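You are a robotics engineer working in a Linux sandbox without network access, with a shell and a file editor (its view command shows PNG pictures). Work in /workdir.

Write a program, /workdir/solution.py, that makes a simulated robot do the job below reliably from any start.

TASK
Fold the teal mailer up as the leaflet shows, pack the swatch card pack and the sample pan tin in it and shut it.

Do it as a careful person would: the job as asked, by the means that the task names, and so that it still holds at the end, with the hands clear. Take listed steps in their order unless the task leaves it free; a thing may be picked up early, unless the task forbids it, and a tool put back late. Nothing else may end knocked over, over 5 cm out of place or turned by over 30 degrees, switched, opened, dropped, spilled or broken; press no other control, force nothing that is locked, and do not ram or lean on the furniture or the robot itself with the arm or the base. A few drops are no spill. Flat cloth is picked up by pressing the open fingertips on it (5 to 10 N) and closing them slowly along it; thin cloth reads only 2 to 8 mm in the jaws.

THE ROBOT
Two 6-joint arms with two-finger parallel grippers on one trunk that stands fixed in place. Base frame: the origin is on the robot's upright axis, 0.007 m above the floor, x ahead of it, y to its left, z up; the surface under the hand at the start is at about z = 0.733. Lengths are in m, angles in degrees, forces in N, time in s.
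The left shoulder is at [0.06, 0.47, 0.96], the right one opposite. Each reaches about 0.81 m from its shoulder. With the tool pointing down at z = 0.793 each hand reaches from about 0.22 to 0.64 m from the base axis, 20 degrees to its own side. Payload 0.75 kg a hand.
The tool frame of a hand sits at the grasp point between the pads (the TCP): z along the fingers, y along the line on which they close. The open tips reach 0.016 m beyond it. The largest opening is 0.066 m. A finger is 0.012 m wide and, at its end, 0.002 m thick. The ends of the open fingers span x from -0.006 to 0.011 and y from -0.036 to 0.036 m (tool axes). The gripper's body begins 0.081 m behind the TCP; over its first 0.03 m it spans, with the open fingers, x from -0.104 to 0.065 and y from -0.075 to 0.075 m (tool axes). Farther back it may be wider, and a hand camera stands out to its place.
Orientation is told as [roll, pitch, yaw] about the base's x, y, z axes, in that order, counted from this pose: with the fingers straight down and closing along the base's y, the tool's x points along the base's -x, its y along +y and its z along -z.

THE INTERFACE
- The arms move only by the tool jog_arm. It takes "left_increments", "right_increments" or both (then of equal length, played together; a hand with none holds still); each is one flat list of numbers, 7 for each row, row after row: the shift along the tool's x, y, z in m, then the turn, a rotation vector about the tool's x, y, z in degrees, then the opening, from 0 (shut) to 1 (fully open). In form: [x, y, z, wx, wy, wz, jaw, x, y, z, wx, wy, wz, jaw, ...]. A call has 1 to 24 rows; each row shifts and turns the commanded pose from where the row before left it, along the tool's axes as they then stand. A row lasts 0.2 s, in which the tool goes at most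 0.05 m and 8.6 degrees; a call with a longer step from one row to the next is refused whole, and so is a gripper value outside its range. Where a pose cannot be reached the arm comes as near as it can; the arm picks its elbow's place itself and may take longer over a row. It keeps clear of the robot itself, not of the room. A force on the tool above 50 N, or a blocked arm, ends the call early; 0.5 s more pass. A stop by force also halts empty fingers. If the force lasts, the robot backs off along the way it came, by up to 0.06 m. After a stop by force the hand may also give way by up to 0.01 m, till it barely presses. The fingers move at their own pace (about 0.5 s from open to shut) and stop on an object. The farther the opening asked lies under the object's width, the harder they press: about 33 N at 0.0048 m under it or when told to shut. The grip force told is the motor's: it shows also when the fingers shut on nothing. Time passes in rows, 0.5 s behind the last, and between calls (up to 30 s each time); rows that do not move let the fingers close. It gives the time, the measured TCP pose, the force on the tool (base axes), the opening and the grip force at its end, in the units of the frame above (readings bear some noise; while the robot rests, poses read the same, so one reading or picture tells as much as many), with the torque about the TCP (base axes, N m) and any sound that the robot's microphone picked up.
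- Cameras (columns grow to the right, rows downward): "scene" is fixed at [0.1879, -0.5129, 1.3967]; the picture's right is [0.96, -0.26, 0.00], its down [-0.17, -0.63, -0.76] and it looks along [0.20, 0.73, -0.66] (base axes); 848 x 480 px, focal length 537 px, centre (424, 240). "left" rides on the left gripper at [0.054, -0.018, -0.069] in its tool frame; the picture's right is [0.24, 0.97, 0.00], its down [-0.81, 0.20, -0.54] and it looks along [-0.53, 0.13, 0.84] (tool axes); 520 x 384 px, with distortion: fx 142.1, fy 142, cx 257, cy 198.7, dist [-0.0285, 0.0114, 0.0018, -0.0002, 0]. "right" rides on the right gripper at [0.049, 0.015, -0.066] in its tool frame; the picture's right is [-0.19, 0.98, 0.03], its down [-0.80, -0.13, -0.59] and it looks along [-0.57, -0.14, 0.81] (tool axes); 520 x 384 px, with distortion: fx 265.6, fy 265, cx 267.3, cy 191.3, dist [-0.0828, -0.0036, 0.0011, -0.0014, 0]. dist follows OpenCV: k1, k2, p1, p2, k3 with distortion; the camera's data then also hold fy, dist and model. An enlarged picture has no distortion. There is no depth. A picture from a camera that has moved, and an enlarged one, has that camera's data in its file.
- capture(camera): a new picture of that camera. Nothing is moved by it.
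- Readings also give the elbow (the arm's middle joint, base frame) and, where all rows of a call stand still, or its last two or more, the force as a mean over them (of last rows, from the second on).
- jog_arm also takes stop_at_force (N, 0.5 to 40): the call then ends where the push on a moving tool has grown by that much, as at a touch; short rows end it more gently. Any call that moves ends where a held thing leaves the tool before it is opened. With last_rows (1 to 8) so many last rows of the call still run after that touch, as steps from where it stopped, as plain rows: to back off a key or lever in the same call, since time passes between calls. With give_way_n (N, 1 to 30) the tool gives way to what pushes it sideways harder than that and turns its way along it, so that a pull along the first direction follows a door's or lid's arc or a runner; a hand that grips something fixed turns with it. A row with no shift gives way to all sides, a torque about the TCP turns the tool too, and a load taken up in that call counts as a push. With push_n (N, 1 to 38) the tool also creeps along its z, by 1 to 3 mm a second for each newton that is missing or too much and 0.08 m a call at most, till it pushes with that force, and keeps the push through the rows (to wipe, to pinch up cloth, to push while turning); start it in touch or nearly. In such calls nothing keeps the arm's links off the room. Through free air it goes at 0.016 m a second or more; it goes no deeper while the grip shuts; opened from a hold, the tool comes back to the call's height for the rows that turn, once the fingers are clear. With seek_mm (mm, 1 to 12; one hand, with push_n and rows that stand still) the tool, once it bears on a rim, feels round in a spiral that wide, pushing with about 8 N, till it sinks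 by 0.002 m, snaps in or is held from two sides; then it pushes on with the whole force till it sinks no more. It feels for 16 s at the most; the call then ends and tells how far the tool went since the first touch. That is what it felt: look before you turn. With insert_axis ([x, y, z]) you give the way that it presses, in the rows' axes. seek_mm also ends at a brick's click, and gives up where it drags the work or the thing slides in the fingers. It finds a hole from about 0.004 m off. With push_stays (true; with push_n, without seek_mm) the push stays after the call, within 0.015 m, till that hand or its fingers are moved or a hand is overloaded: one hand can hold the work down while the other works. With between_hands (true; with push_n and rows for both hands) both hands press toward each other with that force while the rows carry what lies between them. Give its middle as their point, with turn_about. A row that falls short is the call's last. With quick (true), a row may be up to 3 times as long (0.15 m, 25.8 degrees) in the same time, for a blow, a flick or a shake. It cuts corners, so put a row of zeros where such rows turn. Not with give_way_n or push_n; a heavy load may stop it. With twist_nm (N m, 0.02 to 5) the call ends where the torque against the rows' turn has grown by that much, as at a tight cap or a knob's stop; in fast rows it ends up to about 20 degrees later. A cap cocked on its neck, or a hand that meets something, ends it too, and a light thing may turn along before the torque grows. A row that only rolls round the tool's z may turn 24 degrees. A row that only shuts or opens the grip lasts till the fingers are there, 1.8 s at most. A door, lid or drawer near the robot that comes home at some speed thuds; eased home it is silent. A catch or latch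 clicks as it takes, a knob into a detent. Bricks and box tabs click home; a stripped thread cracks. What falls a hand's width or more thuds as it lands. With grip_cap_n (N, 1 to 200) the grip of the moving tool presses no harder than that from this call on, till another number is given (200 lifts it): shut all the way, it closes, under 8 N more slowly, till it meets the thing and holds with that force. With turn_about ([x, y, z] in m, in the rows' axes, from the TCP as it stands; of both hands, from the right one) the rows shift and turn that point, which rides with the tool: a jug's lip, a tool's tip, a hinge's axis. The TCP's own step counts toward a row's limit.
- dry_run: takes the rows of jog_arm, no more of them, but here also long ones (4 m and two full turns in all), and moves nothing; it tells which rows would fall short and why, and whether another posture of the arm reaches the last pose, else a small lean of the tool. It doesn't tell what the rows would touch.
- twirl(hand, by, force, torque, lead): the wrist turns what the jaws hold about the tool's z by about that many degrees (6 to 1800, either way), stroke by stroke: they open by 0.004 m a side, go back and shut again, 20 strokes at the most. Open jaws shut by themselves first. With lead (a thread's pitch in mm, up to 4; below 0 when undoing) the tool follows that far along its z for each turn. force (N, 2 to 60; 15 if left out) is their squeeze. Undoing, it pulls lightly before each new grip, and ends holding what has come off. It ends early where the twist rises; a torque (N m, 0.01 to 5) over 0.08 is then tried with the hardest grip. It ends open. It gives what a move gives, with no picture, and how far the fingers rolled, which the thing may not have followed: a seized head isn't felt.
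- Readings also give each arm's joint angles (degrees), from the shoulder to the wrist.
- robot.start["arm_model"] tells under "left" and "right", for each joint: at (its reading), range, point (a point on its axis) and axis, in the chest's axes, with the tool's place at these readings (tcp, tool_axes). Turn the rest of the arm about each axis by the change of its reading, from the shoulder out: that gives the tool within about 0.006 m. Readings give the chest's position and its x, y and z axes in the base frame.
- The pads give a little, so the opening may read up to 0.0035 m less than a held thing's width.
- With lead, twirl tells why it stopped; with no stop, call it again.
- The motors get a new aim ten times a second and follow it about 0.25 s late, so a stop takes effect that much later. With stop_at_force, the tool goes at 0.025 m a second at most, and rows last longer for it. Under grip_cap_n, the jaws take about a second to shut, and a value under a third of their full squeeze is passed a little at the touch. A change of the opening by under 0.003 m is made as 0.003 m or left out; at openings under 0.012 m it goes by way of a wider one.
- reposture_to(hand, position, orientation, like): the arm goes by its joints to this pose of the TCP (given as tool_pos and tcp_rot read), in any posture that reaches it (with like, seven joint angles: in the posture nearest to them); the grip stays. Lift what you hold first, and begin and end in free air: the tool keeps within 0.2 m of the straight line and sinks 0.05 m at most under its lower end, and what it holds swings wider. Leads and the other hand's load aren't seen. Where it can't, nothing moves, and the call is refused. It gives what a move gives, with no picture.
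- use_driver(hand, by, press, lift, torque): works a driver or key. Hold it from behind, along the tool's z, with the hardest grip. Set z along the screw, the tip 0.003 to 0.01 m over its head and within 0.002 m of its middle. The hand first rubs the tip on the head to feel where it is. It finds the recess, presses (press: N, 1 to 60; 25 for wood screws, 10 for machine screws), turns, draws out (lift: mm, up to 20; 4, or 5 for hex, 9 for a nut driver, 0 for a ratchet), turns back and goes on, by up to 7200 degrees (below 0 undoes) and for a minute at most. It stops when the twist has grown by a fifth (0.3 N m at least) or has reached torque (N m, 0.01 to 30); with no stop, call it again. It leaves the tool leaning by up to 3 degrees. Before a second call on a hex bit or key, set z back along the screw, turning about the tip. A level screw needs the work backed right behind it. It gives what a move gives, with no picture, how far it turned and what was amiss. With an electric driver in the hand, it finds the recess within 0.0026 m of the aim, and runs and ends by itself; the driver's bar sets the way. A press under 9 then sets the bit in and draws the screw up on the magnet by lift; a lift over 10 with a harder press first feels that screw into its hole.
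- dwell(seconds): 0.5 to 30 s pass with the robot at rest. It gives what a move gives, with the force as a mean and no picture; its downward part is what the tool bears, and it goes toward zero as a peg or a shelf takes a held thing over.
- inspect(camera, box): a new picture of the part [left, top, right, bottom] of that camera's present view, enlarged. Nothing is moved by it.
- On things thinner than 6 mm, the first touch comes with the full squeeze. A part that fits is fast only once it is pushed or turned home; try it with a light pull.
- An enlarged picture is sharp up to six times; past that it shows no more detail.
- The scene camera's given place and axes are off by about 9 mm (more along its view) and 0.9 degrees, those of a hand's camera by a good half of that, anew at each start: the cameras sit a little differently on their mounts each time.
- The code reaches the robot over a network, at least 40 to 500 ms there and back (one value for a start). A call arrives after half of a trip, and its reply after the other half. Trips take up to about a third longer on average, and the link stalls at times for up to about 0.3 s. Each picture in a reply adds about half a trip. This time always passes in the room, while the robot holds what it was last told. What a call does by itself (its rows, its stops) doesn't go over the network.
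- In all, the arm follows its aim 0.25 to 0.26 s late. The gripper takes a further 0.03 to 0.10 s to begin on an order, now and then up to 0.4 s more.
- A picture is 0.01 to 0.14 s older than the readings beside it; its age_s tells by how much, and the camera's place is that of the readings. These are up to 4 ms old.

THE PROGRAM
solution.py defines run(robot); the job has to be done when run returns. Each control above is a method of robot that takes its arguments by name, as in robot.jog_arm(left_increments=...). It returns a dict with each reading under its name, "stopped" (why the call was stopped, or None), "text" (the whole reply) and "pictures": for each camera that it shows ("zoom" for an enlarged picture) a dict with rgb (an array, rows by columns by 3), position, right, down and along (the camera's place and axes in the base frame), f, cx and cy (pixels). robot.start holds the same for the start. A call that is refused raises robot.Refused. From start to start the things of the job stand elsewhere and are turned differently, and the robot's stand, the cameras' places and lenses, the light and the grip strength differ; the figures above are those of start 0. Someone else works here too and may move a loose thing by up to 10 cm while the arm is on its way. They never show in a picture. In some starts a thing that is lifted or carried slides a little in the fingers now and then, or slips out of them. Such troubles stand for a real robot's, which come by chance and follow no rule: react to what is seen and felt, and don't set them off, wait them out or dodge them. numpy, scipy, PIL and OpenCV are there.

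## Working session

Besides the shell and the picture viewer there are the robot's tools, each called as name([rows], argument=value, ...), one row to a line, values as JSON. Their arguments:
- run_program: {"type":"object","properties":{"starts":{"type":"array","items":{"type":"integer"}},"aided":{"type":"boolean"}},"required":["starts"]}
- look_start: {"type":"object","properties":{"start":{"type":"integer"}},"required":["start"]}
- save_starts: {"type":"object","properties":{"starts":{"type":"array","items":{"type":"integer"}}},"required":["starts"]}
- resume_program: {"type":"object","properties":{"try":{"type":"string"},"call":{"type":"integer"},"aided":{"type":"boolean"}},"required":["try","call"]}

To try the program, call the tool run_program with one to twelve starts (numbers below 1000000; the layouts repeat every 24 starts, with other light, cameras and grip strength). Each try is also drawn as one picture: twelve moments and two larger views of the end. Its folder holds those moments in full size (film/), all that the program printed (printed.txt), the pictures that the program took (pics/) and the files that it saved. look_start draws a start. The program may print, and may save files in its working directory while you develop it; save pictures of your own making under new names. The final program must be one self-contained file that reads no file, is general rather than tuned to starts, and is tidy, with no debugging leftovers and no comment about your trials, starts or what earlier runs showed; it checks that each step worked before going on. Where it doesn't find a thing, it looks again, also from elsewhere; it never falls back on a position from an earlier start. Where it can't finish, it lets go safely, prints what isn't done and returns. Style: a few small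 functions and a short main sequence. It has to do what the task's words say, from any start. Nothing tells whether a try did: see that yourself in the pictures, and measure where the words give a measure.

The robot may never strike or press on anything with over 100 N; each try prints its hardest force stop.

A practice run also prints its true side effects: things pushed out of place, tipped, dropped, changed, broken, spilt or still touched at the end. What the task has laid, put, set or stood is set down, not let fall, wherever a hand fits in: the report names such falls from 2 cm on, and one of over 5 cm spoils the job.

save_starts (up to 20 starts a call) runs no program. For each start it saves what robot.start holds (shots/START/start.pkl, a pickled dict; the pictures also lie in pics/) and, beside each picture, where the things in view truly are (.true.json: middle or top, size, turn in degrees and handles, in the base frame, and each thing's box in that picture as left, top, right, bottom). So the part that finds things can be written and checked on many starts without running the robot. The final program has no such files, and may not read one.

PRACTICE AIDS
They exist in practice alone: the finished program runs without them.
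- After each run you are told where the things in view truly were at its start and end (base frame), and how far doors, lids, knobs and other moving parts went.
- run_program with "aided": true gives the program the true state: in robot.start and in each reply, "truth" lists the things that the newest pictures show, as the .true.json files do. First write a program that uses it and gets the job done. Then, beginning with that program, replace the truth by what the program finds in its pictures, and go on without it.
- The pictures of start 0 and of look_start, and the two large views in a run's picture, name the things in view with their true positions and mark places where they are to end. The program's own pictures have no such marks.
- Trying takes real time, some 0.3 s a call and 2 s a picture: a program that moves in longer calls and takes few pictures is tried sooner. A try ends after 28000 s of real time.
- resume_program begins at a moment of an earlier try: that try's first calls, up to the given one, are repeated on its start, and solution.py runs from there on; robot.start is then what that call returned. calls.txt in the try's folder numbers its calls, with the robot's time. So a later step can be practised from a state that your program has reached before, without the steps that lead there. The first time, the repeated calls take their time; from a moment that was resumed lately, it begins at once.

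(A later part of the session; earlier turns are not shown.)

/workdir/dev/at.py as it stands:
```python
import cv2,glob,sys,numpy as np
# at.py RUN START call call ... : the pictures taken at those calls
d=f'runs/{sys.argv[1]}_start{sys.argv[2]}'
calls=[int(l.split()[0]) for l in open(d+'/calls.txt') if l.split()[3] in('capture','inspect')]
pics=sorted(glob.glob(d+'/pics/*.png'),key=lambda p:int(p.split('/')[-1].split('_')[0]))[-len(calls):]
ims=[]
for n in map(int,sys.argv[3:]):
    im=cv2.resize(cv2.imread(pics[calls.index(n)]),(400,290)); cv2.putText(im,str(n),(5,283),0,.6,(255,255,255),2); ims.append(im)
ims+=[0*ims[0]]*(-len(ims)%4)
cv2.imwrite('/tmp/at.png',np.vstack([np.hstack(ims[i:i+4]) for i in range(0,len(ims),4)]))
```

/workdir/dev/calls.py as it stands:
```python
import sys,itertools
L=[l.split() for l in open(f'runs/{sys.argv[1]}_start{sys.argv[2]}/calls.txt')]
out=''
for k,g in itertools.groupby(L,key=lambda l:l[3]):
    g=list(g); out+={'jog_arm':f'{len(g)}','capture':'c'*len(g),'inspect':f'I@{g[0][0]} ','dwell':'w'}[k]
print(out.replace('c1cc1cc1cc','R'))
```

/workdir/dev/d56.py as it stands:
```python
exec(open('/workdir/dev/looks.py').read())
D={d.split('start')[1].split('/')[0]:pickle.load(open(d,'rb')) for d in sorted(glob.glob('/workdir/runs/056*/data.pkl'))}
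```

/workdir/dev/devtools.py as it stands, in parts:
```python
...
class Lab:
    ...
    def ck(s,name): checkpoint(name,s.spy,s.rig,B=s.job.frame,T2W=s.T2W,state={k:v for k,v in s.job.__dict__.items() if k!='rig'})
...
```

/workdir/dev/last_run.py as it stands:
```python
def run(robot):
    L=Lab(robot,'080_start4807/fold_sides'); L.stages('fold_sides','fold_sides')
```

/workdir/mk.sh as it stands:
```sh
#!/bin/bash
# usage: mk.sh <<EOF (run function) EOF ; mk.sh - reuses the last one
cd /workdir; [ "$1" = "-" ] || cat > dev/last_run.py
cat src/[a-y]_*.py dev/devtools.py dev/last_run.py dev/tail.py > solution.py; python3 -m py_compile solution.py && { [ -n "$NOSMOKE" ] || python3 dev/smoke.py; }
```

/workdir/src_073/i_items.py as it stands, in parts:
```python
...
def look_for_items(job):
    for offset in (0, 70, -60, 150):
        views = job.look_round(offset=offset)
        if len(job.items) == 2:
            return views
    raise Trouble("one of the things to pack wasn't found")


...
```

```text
truly, parts that move: teal mailer tuck flap turns from 90 (shut) to 0 (open) degrees: -0 at the start, -0.1 to 110.3 on the way, 88 at the end; teal mailer right lid wing turns from 90 (shut) to 0 (open) degrees: 0 at the start, 0 to 149.3 on the way, 88.9 at the end; teal mailer lid turns from 90 (shut) to 0 (open) degrees: -0 at the start, -3.5 to 91.5 on the way, 91.5 at the end; teal mailer right back ear turns from 90 (shut) to 0 (open) degrees: 0 at the start, -17.8 to 140.6 on the way, 89.4 at the end; teal mailer left lid wing turns from 90 (shut) to 0 (open) degrees: 0 at the start, 0 to 150.3 on the way, 89.9 at the end; teal mailer back wall turns from 90 (shut) to 0 (open) degrees: -0 at the start, -0 to 91.3 on the way, 91.2 at the end; teal mailer right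 front ear turns from 90 (shut) to 0 (open) degrees: -0 at the start, -18.3 to 150 on the way, 89.4 at the end; teal mailer front wall turns from 90 (shut) to 0 (open) degrees: 0 at the start, 0 to 143 on the way, 89.3 at the end

start 24017: the program ran to its end; ended at 2456 s after 786 calls; force stops 0; side effects: none; picture: runs/088_start24017/film.png
truly, at the start (base frame, m): teal mailer middle [0.454, -0.091, 0.738], turned -4.0 degrees; swatch card pack middle [0.304, -0.348, 0.745], turned 139.0 degrees; teal mailer inside top [0.454, -0.087, 0.74], turned -4.0 degrees; sample pan tin middle [0.338, 0.183, 0.745], turned -141.0 degrees; teal mailer left lid wing middle [0.372, 0.075, 0.738], turned to 0.0 degrees (shut 90.0, open 0.0); teal mailer left back ear middle [0.357, -0.005, 0.738], turned to 0.0 degrees (shut 90.0, open 0.0); teal mailer lid middle [0.465, 0.068, 0.738], turned to -0.0 degrees (shut 90.0, open 0.0); teal mailer tuck flap middle [0.47, 0.143, 0.738], turned to -0.0 degrees (shut 90.0, open 0.0); teal mailer back wall middle [0.459, -0.01, 0.738], turned to -0.0 degrees (shut 90.0, open 0.0); teal mailer front wall middle [0.448, -0.171, 0.738], turned to 0.0 degrees (shut 90.0, open 0.0); teal mailer left outer wall middle [0.341, -0.083, 0.738], turned to -0.0 degrees (shut 90.0, open 0.0); teal mailer left front ear middle [0.346, -0.162, 0.738], turned to -0.0 degrees (shut 90.0, open 0.0); teal mailer left wall top middle [0.309, -0.08, 0.738], turned to -0.0 degrees (shut 90.0, open 0.0); teal mailer left inner wall middle [0.278, -0.078, 0.738], turned to -0.0 degrees (shut 90.0, open 0.0); teal mailer right front ear middle [0.55, -0.177, 0.738], turned to -0.0 degrees (shut 90.0, open 0.0); teal mailer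 right lid wing middle [0.558, 0.062, 0.738], turned to 0.0 degrees (shut 90.0, open 0.0)
truly, at the end (base frame, m): teal mailer middle [0.382, 0.006, 0.738], turned -87.0 degrees; swatch card pack middle [0.388, 0.047, 0.748], turned -5.0 degrees; sample pan tin middle [0.391, -0.017, 0.748], turned 2.0 degrees; teal mailer left wall top middle [0.378, 0.086, 0.796], turned to 90.4 degrees (shut 90.0, open 0.0); teal mailer left outer wall middle [0.378, 0.089, 0.767], turned to 89.5 degrees (shut 90.0, open 0.0); teal mailer left front ear middle [0.349, 0.085, 0.766], turned to 89.4 degrees (shut 90.0, open 0.0); teal mailer right wall top middle [0.386, -0.074, 0.796], turned to 93.7 degrees (shut 90.0, open 0.0); teal mailer left inner wall middle [0.378, 0.082, 0.768], turned to 88.9 degrees (shut 90.0, open 0.0); teal mailer right outer wall middle [0.386, -0.078, 0.767], turned to 89.5 degrees (shut 90.0, open 0.0); teal mailer right inner wall middle [0.386, -0.07, 0.768], turned to 85.6 degrees (shut 90.0, open 0.0); teal mailer right lid wing middle [0.387, -0.066, 0.773], turned to 88.9 degrees (shut 90.0, open 0.0)
truly, parts that move: teal mailer left lid wing turns from 90 (shut) to 0 (open) degrees: 0 at the start, 0 to 149.9 on the way, 89 at the end; teal mailer left back ear turns from 90 (shut) to 0 (open) degrees: 0 at the start, -17 to 135.3 on the way, 89.4 at the end; teal mailer lid turns from 90 (shut) to 0 (open) degrees: -0 at the start, -1.6 to 91.5 on the way, 91.5 at the end; teal mailer tuck flap turns from 90 (shut) to 0 (open) degrees: -0 at the start, -0 to 109.9 on the way, 88 at the end; teal mailer back wall turns from 90 (shut) to 0 (open) degrees: -0 at the start, -0 to 91.3 on the way, 91.2 at the end; teal mailer front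 wall turns from 90 (shut) to 0 (open) degrees: 0 at the start, 0 to 143.1 on the way, 89.3 at the end; teal mailer left outer wall turns from 90 (shut) to 0 (open) degrees: -0 at the start, -0 to 90.4 on the way, 89.5 at the end; teal mailer left front ear turns from 90 (shut) to 0 (open) degrees: -0 at the start, -18.6 to 139.6 on the way, 89.4 at the end

start 26419: the program ran to its end; ended at 1482 s after 449 calls; force stops 0; side effects: none; picture: runs/088_start26419/film.png
truly, at the start (base frame, m): teal mailer middle [0.337, -0.177, 0.738], turned -93.0 degrees; swatch card pack middle [0.353, -0.456, 0.745], turned -44.0 degrees; teal mailer inside top [0.341, -0.177, 0.739], turned -93.0 degrees; sample pan tin middle [0.499, 0.104, 0.746], turned -135.0 degrees; teal mailer left wall top middle [0.343, -0.032, 0.738], turned to -0.0 degrees (shut 90.0, open 0.0); teal mailer left inner wall middle [0.345, -0.001, 0.738], turned to -0.0 degrees (shut 90.0, open 0.0); teal mailer left front ear middle [0.262, -0.071, 0.738], turned to -0.0 degrees (shut 90.0, open 0.0); teal mailer left outer wall middle [0.342, -0.065, 0.738], turned to -0.0 degrees (shut 90.0, open 0.0); teal mailer left back ear middle [0.42, -0.078, 0.738], turned to 0.0 degrees (shut 90.0, open 0.0); teal mailer front wall middle [0.257, -0.174, 0.738], turned to 0.0 degrees (shut 90.0, open 0.0); teal mailer back wall middle [0.418, -0.181, 0.738], turned to -0.0 degrees (shut 90.0, open 0.0); teal mailer left lid wing middle [0.501, -0.091, 0.738], turned to 0.0 degrees (shut 90.0, open 0.0); teal mailer right front ear middle [0.253, -0.276, 0.738], turned to -0.0 degrees (shut 90.0, open 0.0); teal mailer right inner wall middle [0.329, -0.353, 0.738], turned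 to -0.0 degrees (shut 90.0, open 0.0); teal mailer lid middle [0.496, -0.184, 0.738], turned to -0.0 degrees (shut 90.0, open 0.0); teal mailer right wall top middle [0.331, -0.322, 0.738], turned to -0.0 degrees (shut 90.0, open 0.0)
truly, at the end (base frame, m): teal mailer middle [0.427, -0.045, 0.738], turned -118.0 degrees; swatch card pack middle [0.353, -0.456, 0.745], turned -44.0 degrees; teal mailer inside top [0.43, -0.047, 0.739], turned -118.0 degrees; sample pan tin middle [0.601, 0.263, 0.746], turned 180.0 degrees; teal mailer right inner wall middle [0.345, -0.201, 0.738], turned to -0.0 degrees (shut 90.0, open 0.0); teal mailer right wall top middle [0.36, -0.173, 0.738], turned to 0.5 degrees (shut 90.0, open 0.0); teal mailer right front ear middle [0.33, -0.11, 0.765], turned to -1.2 degrees (shut 90.0, open 0.0); teal mailer right outer wall middle [0.375, -0.144, 0.738], turned to -0.0 degrees (shut 90.0, open 0.0); teal mailer right lid wing middle [0.461, -0.168, 0.84], turned to 0.9 degrees (shut 90.0, open 0.0); teal mailer right back ear middle [0.433, -0.164, 0.763], turned to -1.2 degrees (shut 90.0, open 0.0); teal mailer lid middle [0.504, -0.085, 0.839], turned to 0.5 degrees (shut 90.0, open 0.0); teal mailer front wall middle [0.378, -0.019, 0.766], turned to 83.1 degrees (shut 90.0, open 0.0); teal mailer back wall middle [0.481, -0.073, 0.765], turned to 70.3 degrees (shut 90.0, open 0.0); teal mailer tuck flap middle [0.526, -0.097, 0.91], turned to -0.0 degrees (shut 90.0, open 0.0); teal mailer left back ear middle [0.502, 0.012, 0.771], turned to 75.5 degrees (shut 90.0, open 0.0); teal mailer left lid wing middle [0.547, -0.003, 0.84], turned to -0.0 degrees (shut 90.0, open 0.0)
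truly, parts that move: teal mailer left wall top turns from 90 (shut) to 0 (open) degrees: -0 at the start, -0 to 0.2 on the way, 0.2 at the end; teal mailer left inner wall turns from 90 (shut) to 0 (open) degrees: -0 at the start, -0 to 0.2 on the way, 0.1 at the end; teal mailer left front ear turns from 90 (shut) to 0 (open) degrees: -0 at the start, -15.9 to 53.4 on the way, 6.6 at the end; teal mailer left outer wall turns from 90 (shut) to 0 (open) degrees: -0 at the start, -0.1 to 0.8 on the way, 0.3 at the end; teal mailer left back ear turns from 90 (shut) to 0 (open) degrees: 0 at the start, -15.1 to 127.5 on the way, 75.5 at the end; teal mailer front wall turns from 90 (shut) to 0 (open) degrees: 0 at the start, 0 to 140.1 on the way, 83.1 at the end; teal mailer back wall turns from 90 (shut) to 0 (open) degrees: -0 at the start, -0.1 to 82 on the way, 70.3 at the end; teal mailer left lid wing turns from 90 (shut) to 0 (open) degrees: 0 at the start, 0 to 0 on the way, -0 at the end
Stopped: a pose was out of reach. Not done: fold walls, fold sides, pack, crease lid, shut.

start 28822: the program ran to its end; ended at 2290 s after 650 calls; force stops 0; side effects: none; picture: runs/088_start28822/film.png
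truly, at the start (base frame, m): teal mailer middle [0.37, -0.116, 0.744], turned -130.0 degrees; swatch card pack middle [0.356, -0.379, 0.752], turned -155.0 degrees; teal mailer inside top [0.373, -0.119, 0.745], turned -130.0 degrees; sample pan tin middle [0.35, 0.231, 0.752], turned 51.0 degrees; teal mailer left front ear middle [0.375, 0.013, 0.744], turned to -0.0 degrees (shut 90.0, open 0.0); teal mailer right lid wing middle [0.431, -0.291, 0.744], turned to 0.0 degrees (shut 90.0, open 0.0); teal mailer front wall middle [0.308, -0.065, 0.744], turned to 0.0 degrees (shut 90.0, open 0.0); teal mailer right back ear middle [0.364, -0.246, 0.744], turned to 0.0 degrees (shut 90.0, open 0.0); teal mailer left outer wall middle [0.442, -0.031, 0.744], turned to -0.0 degrees (shut 90.0, open 0.0); teal mailer left wall top middle [0.463, -0.006, 0.744], turned to -0.0 degrees (shut 90.0, open 0.0); teal mailer left inner wall middle [0.484, 0.018, 0.744], turned to -0.0 degrees (shut 90.0, open 0.0); teal mailer lid middle [0.491, -0.22, 0.744], turned to -0.0 degrees (shut 90.0, open 0.0); teal mailer back wall middle [0.431, -0.169, 0.744], turned to -0.0 degrees (shut 90.0, open 0.0); teal mailer right outer wall middle [0.297, -0.202, 0.744], turned to -0.0 degrees (shut 90.0, open 0.0); teal mailer right wall top middle [0.276, -0.227, 0.744], turned to -0.0 degrees (shut 90.0, open 0.0); teal mailer right inner wall middle [0.256, -0.251, 0.744], turned to -0.0 degrees (shut 90.0, open 0.0)
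truly, at the end (base frame, m): teal mailer middle [0.38, 0.006, 0.744], turned -89.0 degrees; swatch card pack middle [0.387, 0.047, 0.755], turned -7.0 degrees; teal mailer inside top [0.384, 0.006, 0.745], turned -89.0 degrees; sample pan tin middle [0.386, -0.017, 0.755], turned 1.0 degrees; teal mailer left wall top middle [0.379, 0.086, 0.802], turned to 93.7 degrees (shut 90.0, open 0.0); teal mailer left front ear middle [0.35, 0.085, 0.772], turned to 89.4 degrees (shut 90.0, open 0.0); teal mailer left outer wall middle [0.379, 0.089, 0.773], turned to 89.5 degrees (shut 90.0, open 0.0); teal mailer right wall top middle [0.382, -0.075, 0.802], turned to 91.5 degrees (shut 90.0, open 0.0); teal mailer left inner wall middle [0.379, 0.082, 0.773], turned to 85.6 degrees (shut 90.0, open 0.0); teal mailer left lid wing middle [0.38, 0.078, 0.779], turned to 89.7 degrees (shut 90.0, open 0.0); teal mailer right front ear middle [0.353, -0.075, 0.772], turned to 89.4 degrees (shut 90.0, open 0.0); teal mailer right outer wall middle [0.382, -0.078, 0.773], turned to 89.5 degrees (shut 90.0, open 0.0); teal mailer right inner wall middle [0.382, -0.071, 0.774], turned to 87.8 degrees (shut 90.0, open 0.0); teal mailer right lid wing middle [0.383, -0.067, 0.779], turned to 89.1 degrees (shut 90.0, open 0.0)
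truly, parts that move: teal mailer left front ear turns from 90 (shut) to 0 (open) degrees: -0 at the start, -21.9 to 143.1 on the way, 89.4 at the end; teal mailer right lid wing turns from 90 (shut) to 0 (open) degrees: 0 at the start, 0 to 150 on the way, 89.1 at the end; teal mailer front wall turns from 90 (shut) to 0 (open) degrees: 0 at the start, 0 to 144.7 on the way, 89.4 at the end; teal mailer right back ear turns from 90 (shut) to 0 (open) degrees: 0 at the start, -21.5 to 139.9 on the way, 89.4 at the end; teal mailer left outer wall turns from 90 (shut) to 0 (open) degrees: -0 at the start, -0.1 to 90.6 on the way, 89.5 at the end; teal mailer left wall top turns from 90 (shut) to 0 (open) degrees: -0 at the start, -0 to 98.9 on the way, 93.7 at the end; teal mailer left inner wall turns from 90 (shut) to 0 (open) degrees: -0 at the start, -0.1 to 109.4 on the way, 85.6 at the end; teal mailer lid turns from 90 (shut) to 0 (open) degrees: -0 at the start, -4 to 91.5 on the way, 91.5 at the end
```

```bash
cd /workdir && for s in 2400 4803 7204 9605 12008 14410 16811 19213 21615 24017 26419 28822; do echo "$s: $(python dev/calls.py 088 $s | cut -c1-700)"; done
```

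```text
2400: 2c1c2c2c1c1c3c1c2c2c1c1c1c2R9c13R3R3R3R7R12R12R10
4803: 2c1c1c2c1c1c3c1c1c2c1c1c1c2R6c12R3c9cR5R3c8cc1cc1cc5R11I@158 11w2I@173 11w6I@192 7R11I@221 12w3I@238 9w5I@254 8w8I@272 9w7I@290 4w4I@300 4w4I@310 6I@317 8I@326 4w4I@336 4w4I@346 9I@356 10w6w4I@379 6w20I@407 7I@415 6I@422 9I@432 9w8w4I@456 7w19I@484 7I@492 7R3I@513 4c24R3I@556 7c22R3I@600 13I@614 8w5I@629 5w3I@639 6I@646 9I@656 4w4I@666 7w3I@678 7I@686 7I@694 10w5w2I@714 7
7204: 2c1c2c2c1c1c4c1c2c2c1c1c1c2R4c10R5c10R3c9cR1cc5R10I@150 11w3I@166 7w6I@181 7R11I@210 10w3I@225 7w5I@239 10w8I@259 8w7I@276 4w4I@286 4w4I@296 6I@303 9I@313 4w4I@323 4w4I@333 9I@343 10w6w4I@366 6w21I@395 9I@405 6I@412 11I@424 9w7w4I@447 7w21I@477 9I@487 7R3I@508 3c21R3I@547 8c19R3I@589 11I@601 7w5I@615 8w3I@628 6I@635 9I@645 7w3I@657 7I@665 7I@673 10w5w2I@693 7
9605: 2c1c1c2c1c1c4c1c1c2c1c1c1c2R6c10R3c9cR1cR5R12I@135 10w2I@149 9w6I@166 7R4c15cR1cc1cc1cc5R4c9cR1cc5R11I@293 15w3I@313 8w5I@328 9w8I@347 9w7I@365 4w4I@375 4w4I@385 6I@392 12I@405 4w4I@415 4w4I@425 9I@435 12w10w4I@464 7w35I@508 8I@517 6I@524 11I@536 14w6w4I@563 7w18I@590 7I@598 7R3I@619 8c24R3I@666 7c20R3I@708 13I@722 8w5I@737 8w3I@750 6I@757 11I@769 4w3I@778 7I@786 7I@794 10w5w2I@814 7
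12008: 2c1c2c2c1c1c4c1c2c2c1c1c1c2R6c10R3c13cc1cc1cc5R12I@126 11w2I@141 8w6I@157 7R4c39cR1cc5R10I@258 11w3I@274 7w5I@288 10w8I@308 10w7I@327 4w4I@337 4w4I@347 4w4I@357 4w4I@367 1c1c1c1c3I@379 15R3I@408 2I@411 8R3I@433 10R3I@457 2I@460 6
14410: 3c1c2c3c1c1c4c1c2c2c1c1c1c2R4c10R2c14R3c12R3c11cR5R10I@178 9w2I@191 7w6I@206 7R10I@234 12w3I@251 7w5I@265 10w8I@285 8w7I@302 4w4I@312 4w4I@322 6I@329 10I@340 4w4I@350 4w4I@360 9I@370 10w6w4I@393 7w35I@437 7I@445 6I@452 9I@462 10w6w4I@485 6w21I@514 8I@523 7R3I@544 3c20R3I@582 3c18R3I@618 11I@630 7w5I@644 7w3I@656 6I@663 10I@674 7w4I@687 7I@695 7I@703 10w5w2I@723 5I@729 6I@736 1c1c1c1c3I@748 1c1c1c1c3I@760 9R3I@783 1c1c1c1c3I@795 1c1c1c1c3I@807 6R3I@827 1c1c1c1c3I@839 1c1c1c1c3I@851 6R3I@871 1c1c1c1c3I@883 1c1c1c1c3I@895 2I@898 6I@905 1w5w2I@916 5
16811: 2c1c1c2c1c1c3c1c2c2c1c1c2c2R3c10R3c14R4c12cc3R4c33cc3R4c19cc1cc1cc5R13I@243 11w2I@258 7w6I@273 7R4c13cR1cc5R4c12cR1cc1cc1cc5R10I@400 15w3I@420 10w5I@437 8w8I@455 9w7I@473 4w4I@483 4w4I@493 6I@500 9I@510 4w4I@520 4w4I@530 9I@540 11w3w4I@561 7w31I@601 11I@613 6I@620 10I@631 13w6w4I@657 6w37I@702 9I@712 7R3I@733 5c22R3I@775 8c21R3I@819 14I@834 10w5I@851 6w3I@862 6I@869 13I@883 8w4I@897 7I@905 7I@913 11w5w2I@934 7
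19213: 2c1c2c2c1c1c3c1c1c2c1c1c1c2R6c10R3c10R4c14cc4R4c19cR1cc5R4c19cR1cR5R12I@258 15w2I@277 7w6I@292 7R4c14cR1cc1cc1cc5R4c13cR1cc5R11I@422 14w3I@441 8w5I@456 10w8I@476 8w7I@493 4w4I@503 4w4I@513 6I@520 8I@529 4w4I@539 4w4I@549 9I@559 9w9w4I@584 6w20I@612 8I@621 6I@628 11I@640 10w3w4I@660 10w34I@706 8I@715 7R3I@736 8c25R3I@784 4c19R3I@822 11I@834 7w5I@848 4w3I@857 6I@864 11I@876 5w3I@886 7I@894 7I@902 10w5w2I@922 7
21615: 2c1c1c2c1c1c4c1c2c2c1c1c1c2R7c11R3c11cR1cc1cc1cc4R4c10cc1cc1cc4R11I@172 13w2I@189 10w6I@207 7R4c13cR4R4c10cR5R10I@319 11w3I@335 7w5I@349 9w8I@368 9w7I@386 4w4I@396 4w4I@406 6I@413 11I@425 4w4I@435 4w4I@445 9I@455 11w6w4I@479 6w21I@508 8I@517 6I@524 11I@536 12w7w4I@562 8w22I@594 7I@602 7R3I@623 5c22R3I@665 5c18R3I@703 11I@715 8w5I@730 5w3I@740 6I@747 8I@756 5w3I@766 7I@774 7I@782 11w5w2I@803 7
24017: 2c1c1c2c1c1c3c1c1c2c1c1c1c2R5c3R3R3R5c12R3c12cc1cc1cc5R4c7cc1cc1cc5R9I@200 9w2I@213 8w5I@228 7R4c21cc1cc5R11I@303 10w3I@318 7w5I@332 8w8I@350 8w7I@367 4w4I@377 4w4I@387 6I@394 9I@404 4w4I@414 4w4I@424 9I@434 10w6w4I@457 6w19I@484 8I@493 6I@500 9I@510 12w6w4I@535 6w22I@565 7I@573 7R3I@594 3c22R3I@634 5c17R3I@671 12I@684 9w5I@700 8w3I@713 6I@720 11I@732 4w3I@741 7I@749 7I@757 12w5w2I@779 7
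26419: 3c1c2c2c1c1c4c1c2c2c1c1c1c2R7c11R2c18R4c14cc1cc1cc5R10I@160 11w2I@175 6w6I@189 7R11I@218 13w3I@236 7w5I@250 8w8I@268 8w7I@285 4w4I@295 4w4I@305 4w4I@315 4w4I@325 3w4I@334 12R3I@360 22R3I@396 20R3I@430 19
28822: 2c1c2c2c1c1c3c1c1c2c1c1c1c2R5c11R3c8cR5R10I@120 10w2I@134 7w6I@149 7R10I@177 11w3I@193 7w5I@207 8w8I@225 10w7I@244 4w4I@254 4w4I@264 6I@271 9I@281 4w4I@291 4w4I@301 9I@311 10w3w4I@331 6w22I@361 7I@369 6I@376 10I@387 10w6w4I@410 7w19I@438 7I@446 7R3I@467 3c20R3I@505 7c16R3I@543 11I@555 7w5I@569 4w3I@578 6I@585 9I@595 7w3I@607 7I@615 7I@623 10w5w2I@643 7
```

View /workdir/runs/088_start2400/film.png

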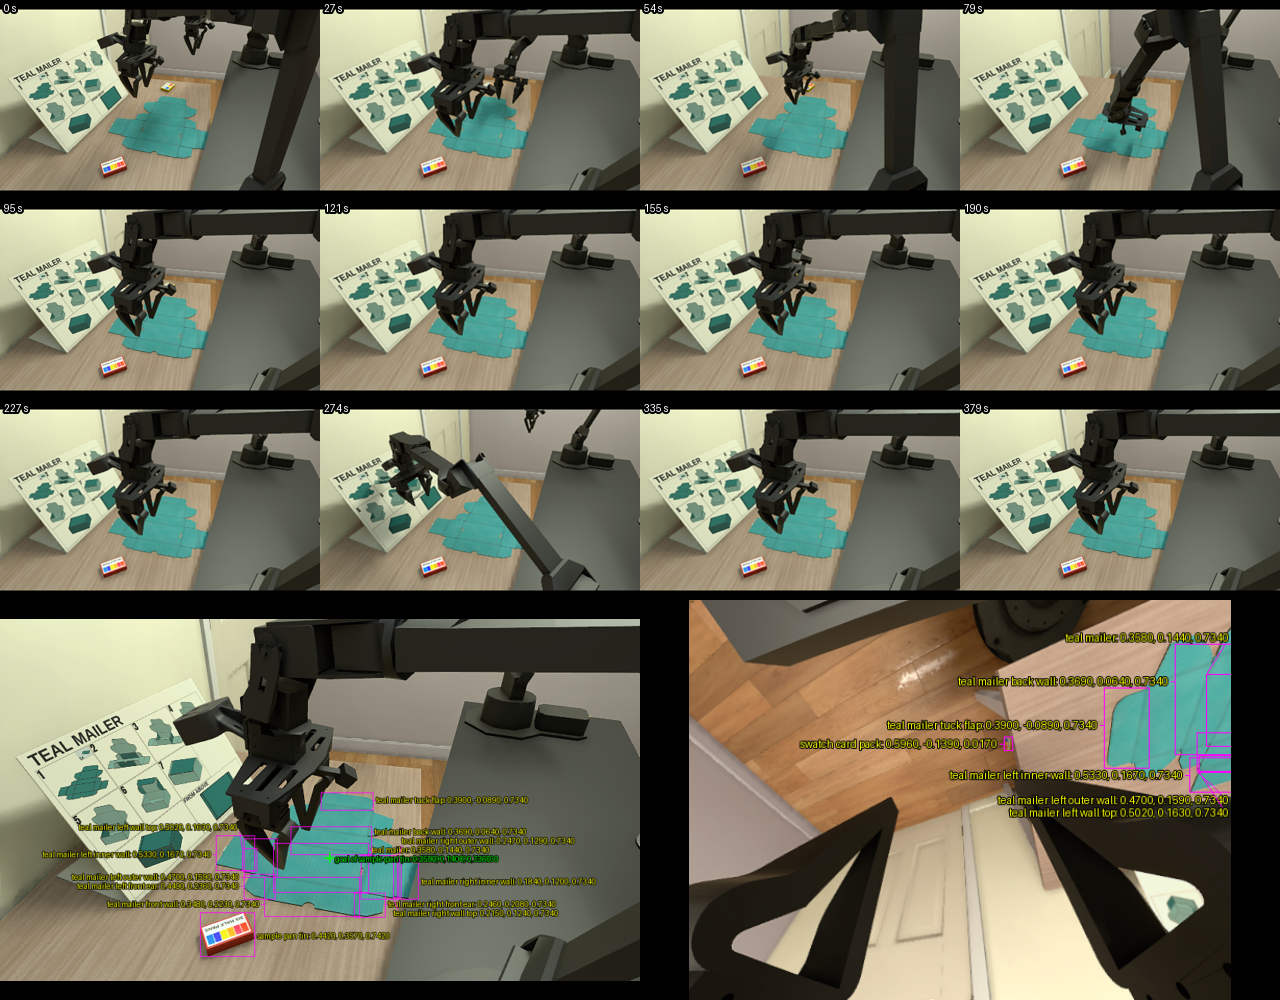

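```bash
cd /workdir && head -34 runs/088_start2400/calls.txt | cut -c1-60 | awk '{printf "%s@%s:%s ", $1,$2,substr($4,1,3)}'; python dev/at.py 088 2400 3 5 8 11 13 15 19 21 24 27 29 31; ls runs/088_start2400 runs/088_start2400/film; ls runs | grep -E 'start(0|24|48|72|96|120)$'
```

```text
1@6.2:jog 2@9.3:jog 3@9.6:cap 4@14.3:jog 5@14.6:cap 6@20.4:jog 7@21.3:jog 8@21.5:cap 9@27.3:jog 10@30.5:jog 11@30.7:cap 12@35.9:jog 13@36.1:cap 14@41.1:jog 15@41.4:cap 16@47.1:jog 17@49.1:jog 18@53.7:jog 19@53.9:cap 20@59.3:jog 21@59.5:cap 22@65.3:jog 23@67.2:jog 24@67.5:cap 25@73.5:jog 26@78.8:jog 27@79.1:cap 28@83.9:jog 29@84.1:cap 30@88.9:jog 31@89.1:cap 32@93.9:jog 33@95.0:cap 34@98.0:jog runs/088_start2400:
calls.txt
film
film.png
pics
printed.txt
solution.py

runs/088_start2400/film:
00_0s.png
01_27s.png
02_54s.png
03_79s.png
04_95s.png
05_121s.png
06_155s.png
07_190s.png
08_227s.png
09_274s.png
10_335s.png
11_379s.png
056_start0
057_start0
058_start0
060_start0
061_start0
062_start0
063_start0
064_start0
070_start0
073_start120
```

View /tmp/at.png

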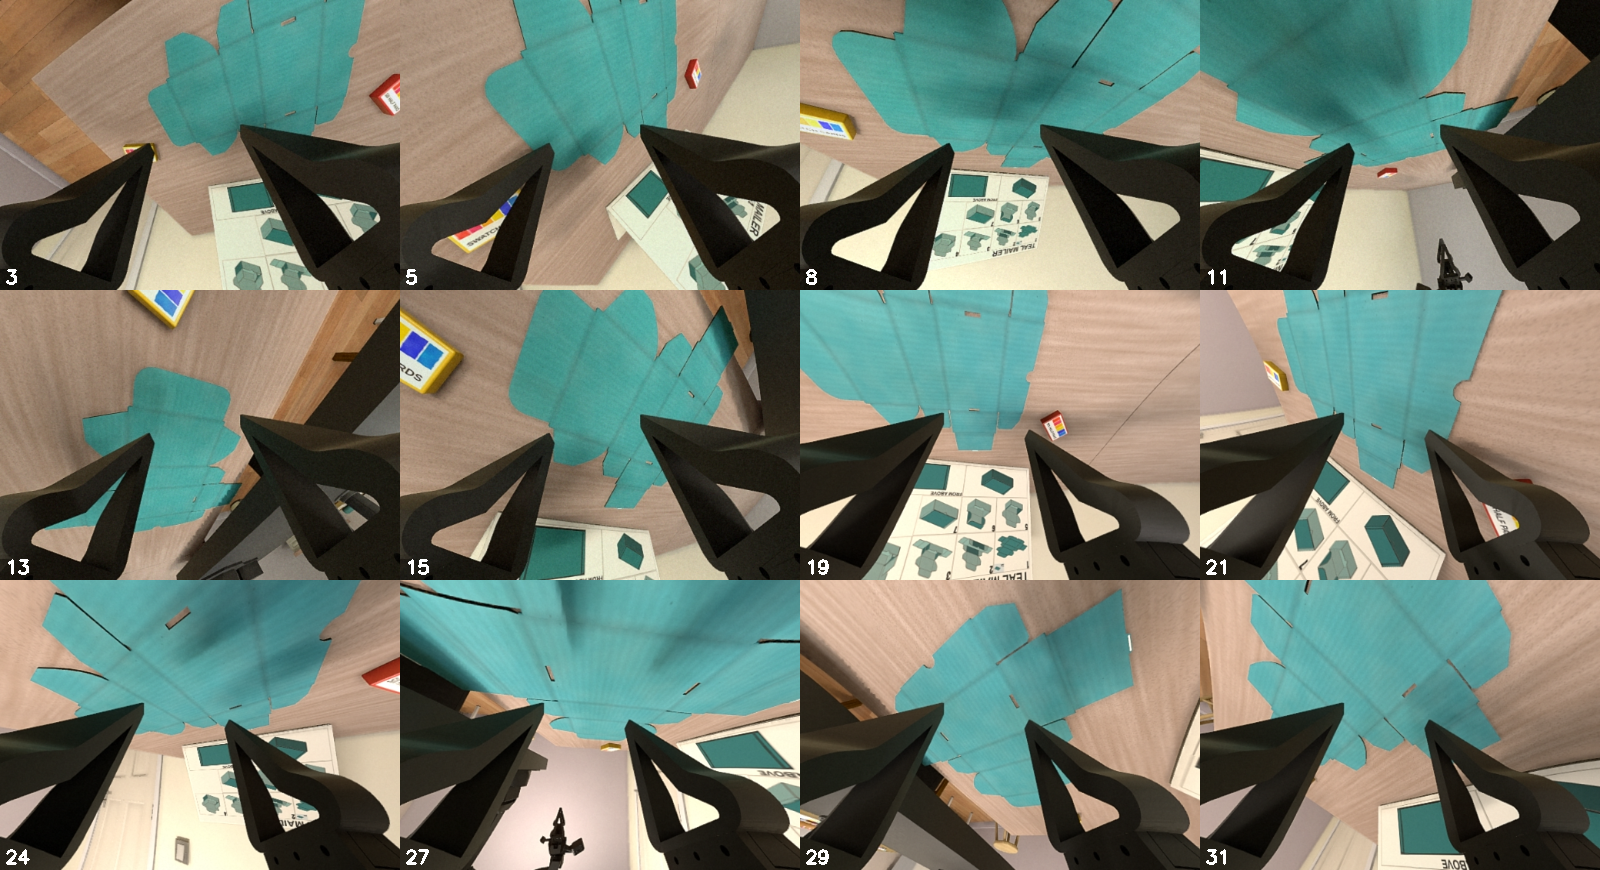

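```bash
cd /workdir && sed -n 33,100p runs/088_start2400/calls.txt | awk '{printf "%s@%s:%s ", $1,$2,substr($4,1,3)}'; sed -n 44,68p runs/088_start2400/calls.txt | cut -c1-200 | head -3; python dev/at.py 088 2400 33 38 53 67; cat src/i_items.py; sed -n '/^def set_out/,$p' src/k_place.py
```

```text
33@95.0:cap 34@98.0:jog 35@99.4:jog 36@99.7:cap 37@102.4:jog 38@102.6:cap 39@103.0:cap 40@105.3:jog 41@105.6:cap 42@106.0:cap 43@108.2:jog 44@108.5:cap 45@108.9:cap 46@111.2:jog 47@120.5:jog 48@126.1:jog 49@127.4:jog 50@128.8:jog 51@130.5:jog 52@132.4:jog 53@134.1:jog 54@135.9:jog 55@136.1:cap 56@138.8:jog 57@140.8:jog 58@142.2:jog 59@144.1:jog 60@149.7:jog 61@155.3:jog 62@160.2:jog 63@163.0:jog 64@164.5:jog 65@167.0:jog 66@172.5:jog 67@177.3:jog 68@178.7:jog 69@178.9:cap 70@181.7:jog 71@181.9:cap 72@182.3:cap 73@184.6:jog 74@184.8:cap 75@185.2:cap 76@187.5:jog 77@187.8:cap 78@188.1:cap 79@190.4:jog 80@194.7:jog 81@196.1:jog 82@196.3:cap 83@198.6:jog 84@198.9:cap 85@199.3:cap 86@201.6:jog 87@201.8:cap 88@202.2:cap 89@204.5:jog 90@204.8:cap 91@205.2:cap 92@207.1:jog 93@212.1:jog 94@213.5:jog 95@213.7:cap 96@217.1:jog 97@217.3:cap 98@217.7:cap 99@220.0:jog 100@220.3:cap 44 108.5 s capture
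45 108.9 s capture
46 111.2 s jog_arm
# ---------------------------------------------------------------- the things to pack

CLASP = tip([0, 2, 5], rot(17 * X) @ tool(-Z, X))  # the hand round a thing's long sides, in the thing's frame


def room(s, T, mailer, jaw=OPEN):
    """How much a hand has to spare on its way down to a pose, at the robot and at these points of the mailer."""
    def spare(T):
        points = carry(inv(T), mailer)[:, None]
        return min(slack(s, T, jaw), np.maximum(boxes[:, 0] - points, points - boxes[:, 1]).max(2).min())

    boxes = hand_boxes(jaw)[0][2:]
    return min(spare(pose(z * Z) @ T) for z in (0, 35, 70))


def best_clasp(place, mailer):
    """(room, side, pose) of the best way to take a thing that lies at this pose."""
    options = [(s, place @ laid(0, 0, turn, 0) @ CLASP) for s in (1, -1) for turn in (0, 180)]
    return max(((room(s, T, mailer), s, T) for s, T in options), key=lambda option: option[0])


def push(job, item):
    """Pushes a thing that can't be taken where it lies toward the middle of the nearer arm's reach."""
    def stroke(heading, tilt, turn, gap):
        frame = laid(x, y, heading, job.frame[2, 3])
        behind = abs(frame[:3, 0] @ item.pose[:3, :2]) @ [0.34, 0.5] * item.length
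        ends = [frame @ tip([along - behind, 0, 19], rot(tilt * Y) @ rot(turn * Z) @ DOWN) for along in (-gap, 45)]
        return min(gap / 2 - 2, *(room(s, T, mailer, 0) for T in ends)) - tilt / 10, *ends

    rig, mailer, (x, y, _) = job.rig, mailer_of(job), place_of(item.pose)
    s = 1 if y < 0 else -1
    headings = atan2(-330 * s - y, 400 - x) + np.array([0, 15, -15, 30, -30, 45, -45])
    options = product(headings, (0, 15, 26, 36, 44), (90, -90), (14, 9, 6, 4, 2, 0, -4))
    _, first, last = max((stroke(*option) for option in options), key=lambda way: way[0])
    rig.travel(s, pose(30 * Z) @ first @ pose(-50 * Z), 0, parked(s))
    rig.settle(s, pose(14 * Z) @ first)
    rig.touch(s, first, 1.5)
    way = (last - first)[:3, 3]
    rig.move({s: [pose(offset) @ rig.arms[s].aim for offset in (way, 0.85 * way + 4 * Z, way + 50 * Z)]}, step=5)


def mailer_of(job):
    return cloud(job.frame, job.angles)


def pick(job, item):
    """Lifts a thing by its long sides. Gives the hand's side, or None if it has to be looked for anew."""
    rig = job.rig
    spare, s, T = best_clasp(item.pose, mailer_of(job))
    if spare < 0:
        return push(job, item)
    rig.travel(s, pose(70 * Z) @ T, OPEN, parked(s))
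    rig.settle(s, pose(35 * Z) @ T)
    seen = fit_item(rig.look(s), [place_of(item.pose)], job.frame[2, 3])
    if seen.match > 0.45 and norm(seen.pose - item.pose) < 12:
        T = job.origin = seen.pose @ inv(item.pose) @ T
        rig.move({s: [pose(20 * Z) @ T, T]}, step=5)
        job.grip(s, 0, grip_cap_n=14)
        if not 34 < job.grip(s, 0) < 58:
            job.grip(s, OPEN, grip_cap_n=200)
    rig.move({s: pose(42 * Z) @ T}, step=8)
    return s if holds_item(job, s) else None


def holds_item(job, s):
    return job.rig.arms[s].jaw == 0 and job.rig.arms[s].width > 34


def set_down(job, s, T, way_up):
    job.rig.move({s: [pose(-Z) @ T] * 2}, step=5)
    job.grip(s, job.rig.arms[s].width + 9)
    job.rig.move({s: pose(way_up) @ T}, step=8, grip_cap_n=200)


def shove(job, s, start, end):
    """Pushes a thing along the mailer's floor, away from the hand's side."""
    def at(x, z):
        return pose([x, 2, z]) @ CLASP
    job.go(s, at(start, 75), 0)
    job.go(s, [at(start, 5), at(end, 5), at(end + 5, 5), at(end + 5, 80)], step=5)


def put_in(job, s, packed):
    """Sets the thing in a hand down in the mailer, beside those at these x."""
    width = job.rig.arms[s].width + 1
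    T = pose([np.copysign(47 - width / 2, -s * packed[0] if packed else -1), 4, CARD]) @ CLASP
    job.shift(s, 45 * Z, step=12)
    job.rig.travel(s, job.world(s, pose([100, -12, 85]) @ T)[0], 0, job.world(s, pose([270, -20, 100]) @ T)[0])
    job.go(s, pose([0, -12, 80]) @ T, step=12)
    job.settle(s, pose(68 * Z) @ T)
    if holds_item(job, s):
        set_down(job, s, job.world(s, T)[0], [-8, 0, 80])
        if not packed:
            shove(job, s, width - 33, width - 62)
    job.shift(s, [30, -17, 10], [190, -17, 30])


def look_for_items(job):
    for offset in (0, 70, -60, 150):
        views = job.look_round(offset=offset)
        if len(job.items) == 2:
            return views
    raise Trouble("one of the things to pack wasn't found")


def pack_items(job):
    """Packs things till both are seen to lie in the mailer."""
    for _ in range(8):
        look_for_items(job)
        places = [place_of(inv(job.frame) @ item.pose) for item in job.items]
        outside = [item for item, (x, y, _) in zip(job.items, places) if abs(x) > 80 or abs(y) > 50]
        if not outside:
            return True
        job.look(1)
        job.rig.travel(1, parked(1), OPEN)
        if s := pick(job, max(outside, key=lambda item: item.length)):
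            put_in(job, s, [x for x, y, _ in places if abs(x) <= 80 and abs(y) <= 50])
    return False


def set_out(job):
    """Brings the mailer to where both hands can work on it, with the things to pack out of the way."""
    for attempt in range(14):
        views = look_for_items(job)
        covered = (panel_at(carry(inv(job.frame), TABLE_GRID)) > 0) | (distance_to(np.array([item.pose[:3, 3] for item in job.items])) < 40)
        path, place, moves = plan(job, table_top(views, job.frame[2, 3], covered))
        if moves:
            move_aside(job, *moves[0], place)
        elif not near(path[-1], job.frame, 8 + attempt / 2, 2.5 + attempt / 5):
            drag(job, path)
        else:
            return
    raise Trouble("the mailer couldn't be brought within reach of both hands")

Traceback (most recent call last):
  File "/workdir/dev/at.py", line 8, in <module>
    im=cv2.resize(cv2.imread(pics[calls.index(n)]),(400,290)); cv2.putText(im,str(n),(5,283),0,.6,(255,255,255),2); ims.append(im)
                                  ~~~~~~~~~~~^^^
ValueError: 53 is not in list
```

View /tmp/at.png

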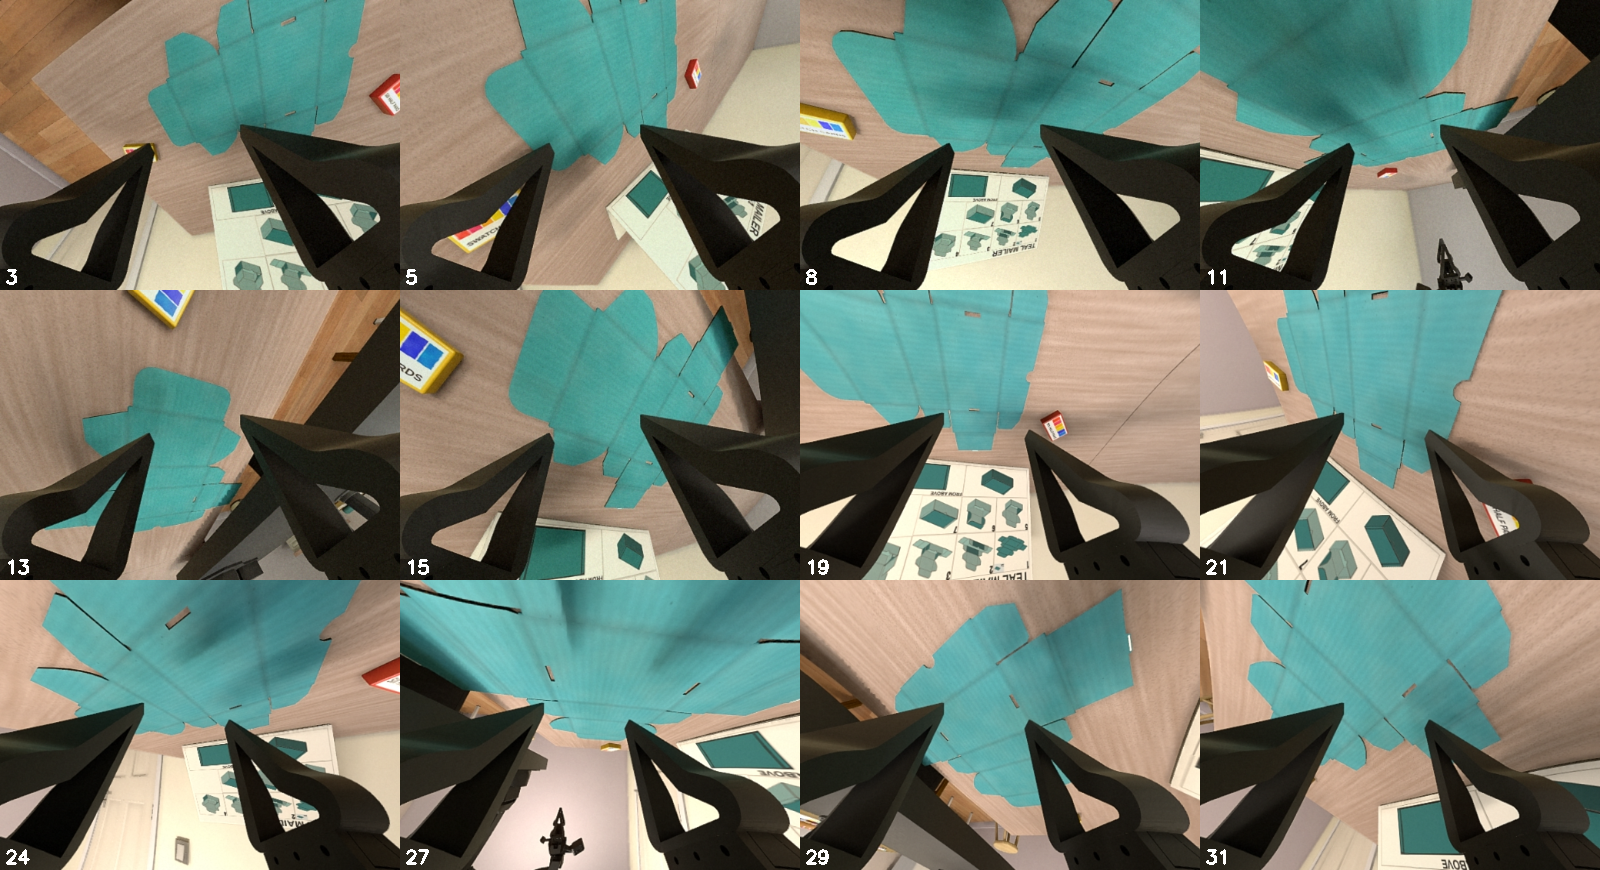

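```bash
cd /workdir && sed -n '/^TABLE_GRID/,/^$/p; /^def cells/,/^$/p; /^def distance_to/,/^def [a-z_]*(.*NOPE/p' src/c_vision.py | sed -n 1,75p; grep -ln "table_top" dev/*.py; ls runs/*/over.pkl | wc -l; ls shots | wc -l
```

```text
TABLE_GRID = plane_grid(np.arange(0, 900, CELL), np.arange(-760, 760, CELL), 0)

def cells(points):
    return tuple(np.clip((points[..., :2] - TABLE_GRID[0, 0, :2]) / CELL + 0.5, 0, np.array(TABLE_GRID.shape[:2]) - 1).astype(int).T)

def distance_to(marked):
    """How far each cell of the table's grid is from the marked cells, or from a list of points."""
    grid = np.ones(TABLE_GRID.shape[:2], np.uint8)
    grid[marked if marked.dtype == bool else cells(marked)] = 0
    return CELL * cv2.distanceTransform(grid, cv2.DIST_L2, 5)


def table_top(views, table, covered):
    """The cells that look like the table round the covered cells, and join up with those."""
    apart, votes = distance_to(covered).ravel(), np.zeros(covered.size)
    for view in views:
        uv, seen = view.project(TABLE_GRID.reshape(-1, 3) + table * Z)
        seen &= ~view.sample(view.robot, uv, seen)
        colour, ring = np.log(view.sample(view.rgb, uv, seen) + 10), seen & (apart > 10) & (apart < 70)
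        if ring.sum() > 60:
            off = colour - np.median(colour[ring], 0)
            votes += seen * np.where((off.std(1) < 0.06) & (abs(off.mean(1)) < 0.28), 1, -1.2)
    top = cv2.medianBlur(np.uint8((votes > 0) | (apart < 17)).reshape(covered.shape), 5)
    parts = cv2.connectedComponents(top)[1]
    return np.isin(parts, parts[covered])


dev/smoke.py
dev/t_map.py
dev/t_plan.py
75
54
```

```bash
cd /workdir && cat dev/t_map.py; cat dev/t_plan.py; ./mk.sh <<'E'
def run(robot):
    L=Lab(robot); L.ck('fold_walls'); look_for_items(L.job)
E
```

```text
exec(open('/workdir/dev/d56.py').read())
exec(open('/workdir/dev/ortho.py').read().split("if __name__")[0].split('import sys')[1])
ims=[]
def err(I,l,its):
    if not its: return 'none'
    it=min(its,key=lambda a:norm((a.pose-I)[:2,3])); E=inv(I)@it.pose
    return f'{it.match:.2f}({E[0,3]:.1f} {E[1,3]:.1f} y{wrap(rotvec(E[:3,:3])[2],180):.0f} l{it.length-l:.1f})'
for k,d in D.items():
    V=[mkview(*a) for a in d['over']]; z=d['B'][2,3]; t=time.time(); its=find_items(V,z); t=time.time()-t
    print(k,f'{t:.1f}s',*[err(I,s[1],its)+' Z'+err(I,s[1],find_items([mkview(*a) for a in v],z)) for I,s,v in d['items']])
    cov=(panel_at(carry(inv(d['B']),TABLE_GRID))>0)|(distance_to(np.array([i.pose[:3,3] for i in its]))<45)
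    top=table_top(V,z,cov); im=ortho(V,z,4,(0,900),(-760,760))
    for p in TABLE_GRID[top&(distance_to(~top)<9)]: cv2.circle(im,(int((760-p[1])/4),int((900-p[0])/4)),1,(0,0,255),-1)
    cv2.putText(im,k,(5,20),0,.7,(255,0,0),2); ims.append(cv2.resize(im,None,fx=1.5,fy=1.5))
cv2.imwrite('/workdir/view/a.png',np.vstack([np.hstack(ims[i:i+3]) for i in(0,3,6)])[...,::-1])
exec(open('/workdir/dev/d56.py').read())
exec(open('/workdir/dev/ortho.py').read().split("if __name__")[0].split('import sys')[1])
ims=[]
for k,d in D.items():
    V=[mkview(*a) for a in d['over']]; z=d['B'][2,3]; job=Job(None,d['B']); t=time.time()
    sh=range(-120,121,30); F=search_mailer(V,{},place_of(d['B'])+[40,-50,10]+list(product(sh,sh,range(-45,46,15))),z); t1=time.time()-t
    its=job.items=find_items(V,z)
    cov=(panel_at(carry(inv(d['B']),TABLE_GRID))>0)|(distance_to(np.array([i.pose[:3,3] for i in its]))<40)
    top=table_top(V,z,cov); im=ortho(V,z,3,(100,800),(-760,760)); px=lambda p:(int((760-p[1])/3),int((800-p[0])/3))
    for p in TABLE_GRID[top&(distance_to(~top)<9)]: cv2.circle(im,px(p),1,(0,0,255),-1)
    t=time.time(); path,work,moves=plan(job,top); t=time.time()-t
    for T in path[::2]:
        for p in carry(T,RIM[::6]): cv2.circle(im,px(p),0,(255,255,0),-1)
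    for p in carry(path[-1],RIM): cv2.circle(im,px(p),1,(255,0,255),-1)
    for it,sp in moves: cv2.arrowedLine(im,px(it.pose[:2,3]),px(sp),(255,0,0),2)
    out=[]; P=list(path)
    for n in range(6):
        if len(P)<2: break
        st=lambda s,T:list(takewhile(lambda f:slack(s,f@T)>0,P))
        s,T=max([(s,tip([76.75*x,0,0],tool(-Z,e*X))) for s,x,e in product((1,-1),repeat=3)],key=lambda a:len(st(*a))); m=len(st(s,T)); out.append(('RL'[s<0],m)); P=P[max(m-1,0):]
    print(k,f'{t1:.1f}s',place_of(inv(d['B'])@F).round(),f'{t:.1f}s',len(path),place_of(path[-1]),place_of(work),out,[(round(best_clasp(it.pose,mailer_of(job))[0]),sp[:2]) for it,sp in moves])
    cv2.putText(im,k,(5,20),0,.7,(255,0,0),2); ims.append(im)
cv2.imwrite('/workdir/view/a.png',np.vstack([np.hstack(ims[i:i+3]) for i in(0,3,6)])[...,::-1])
smoke ok 7
```

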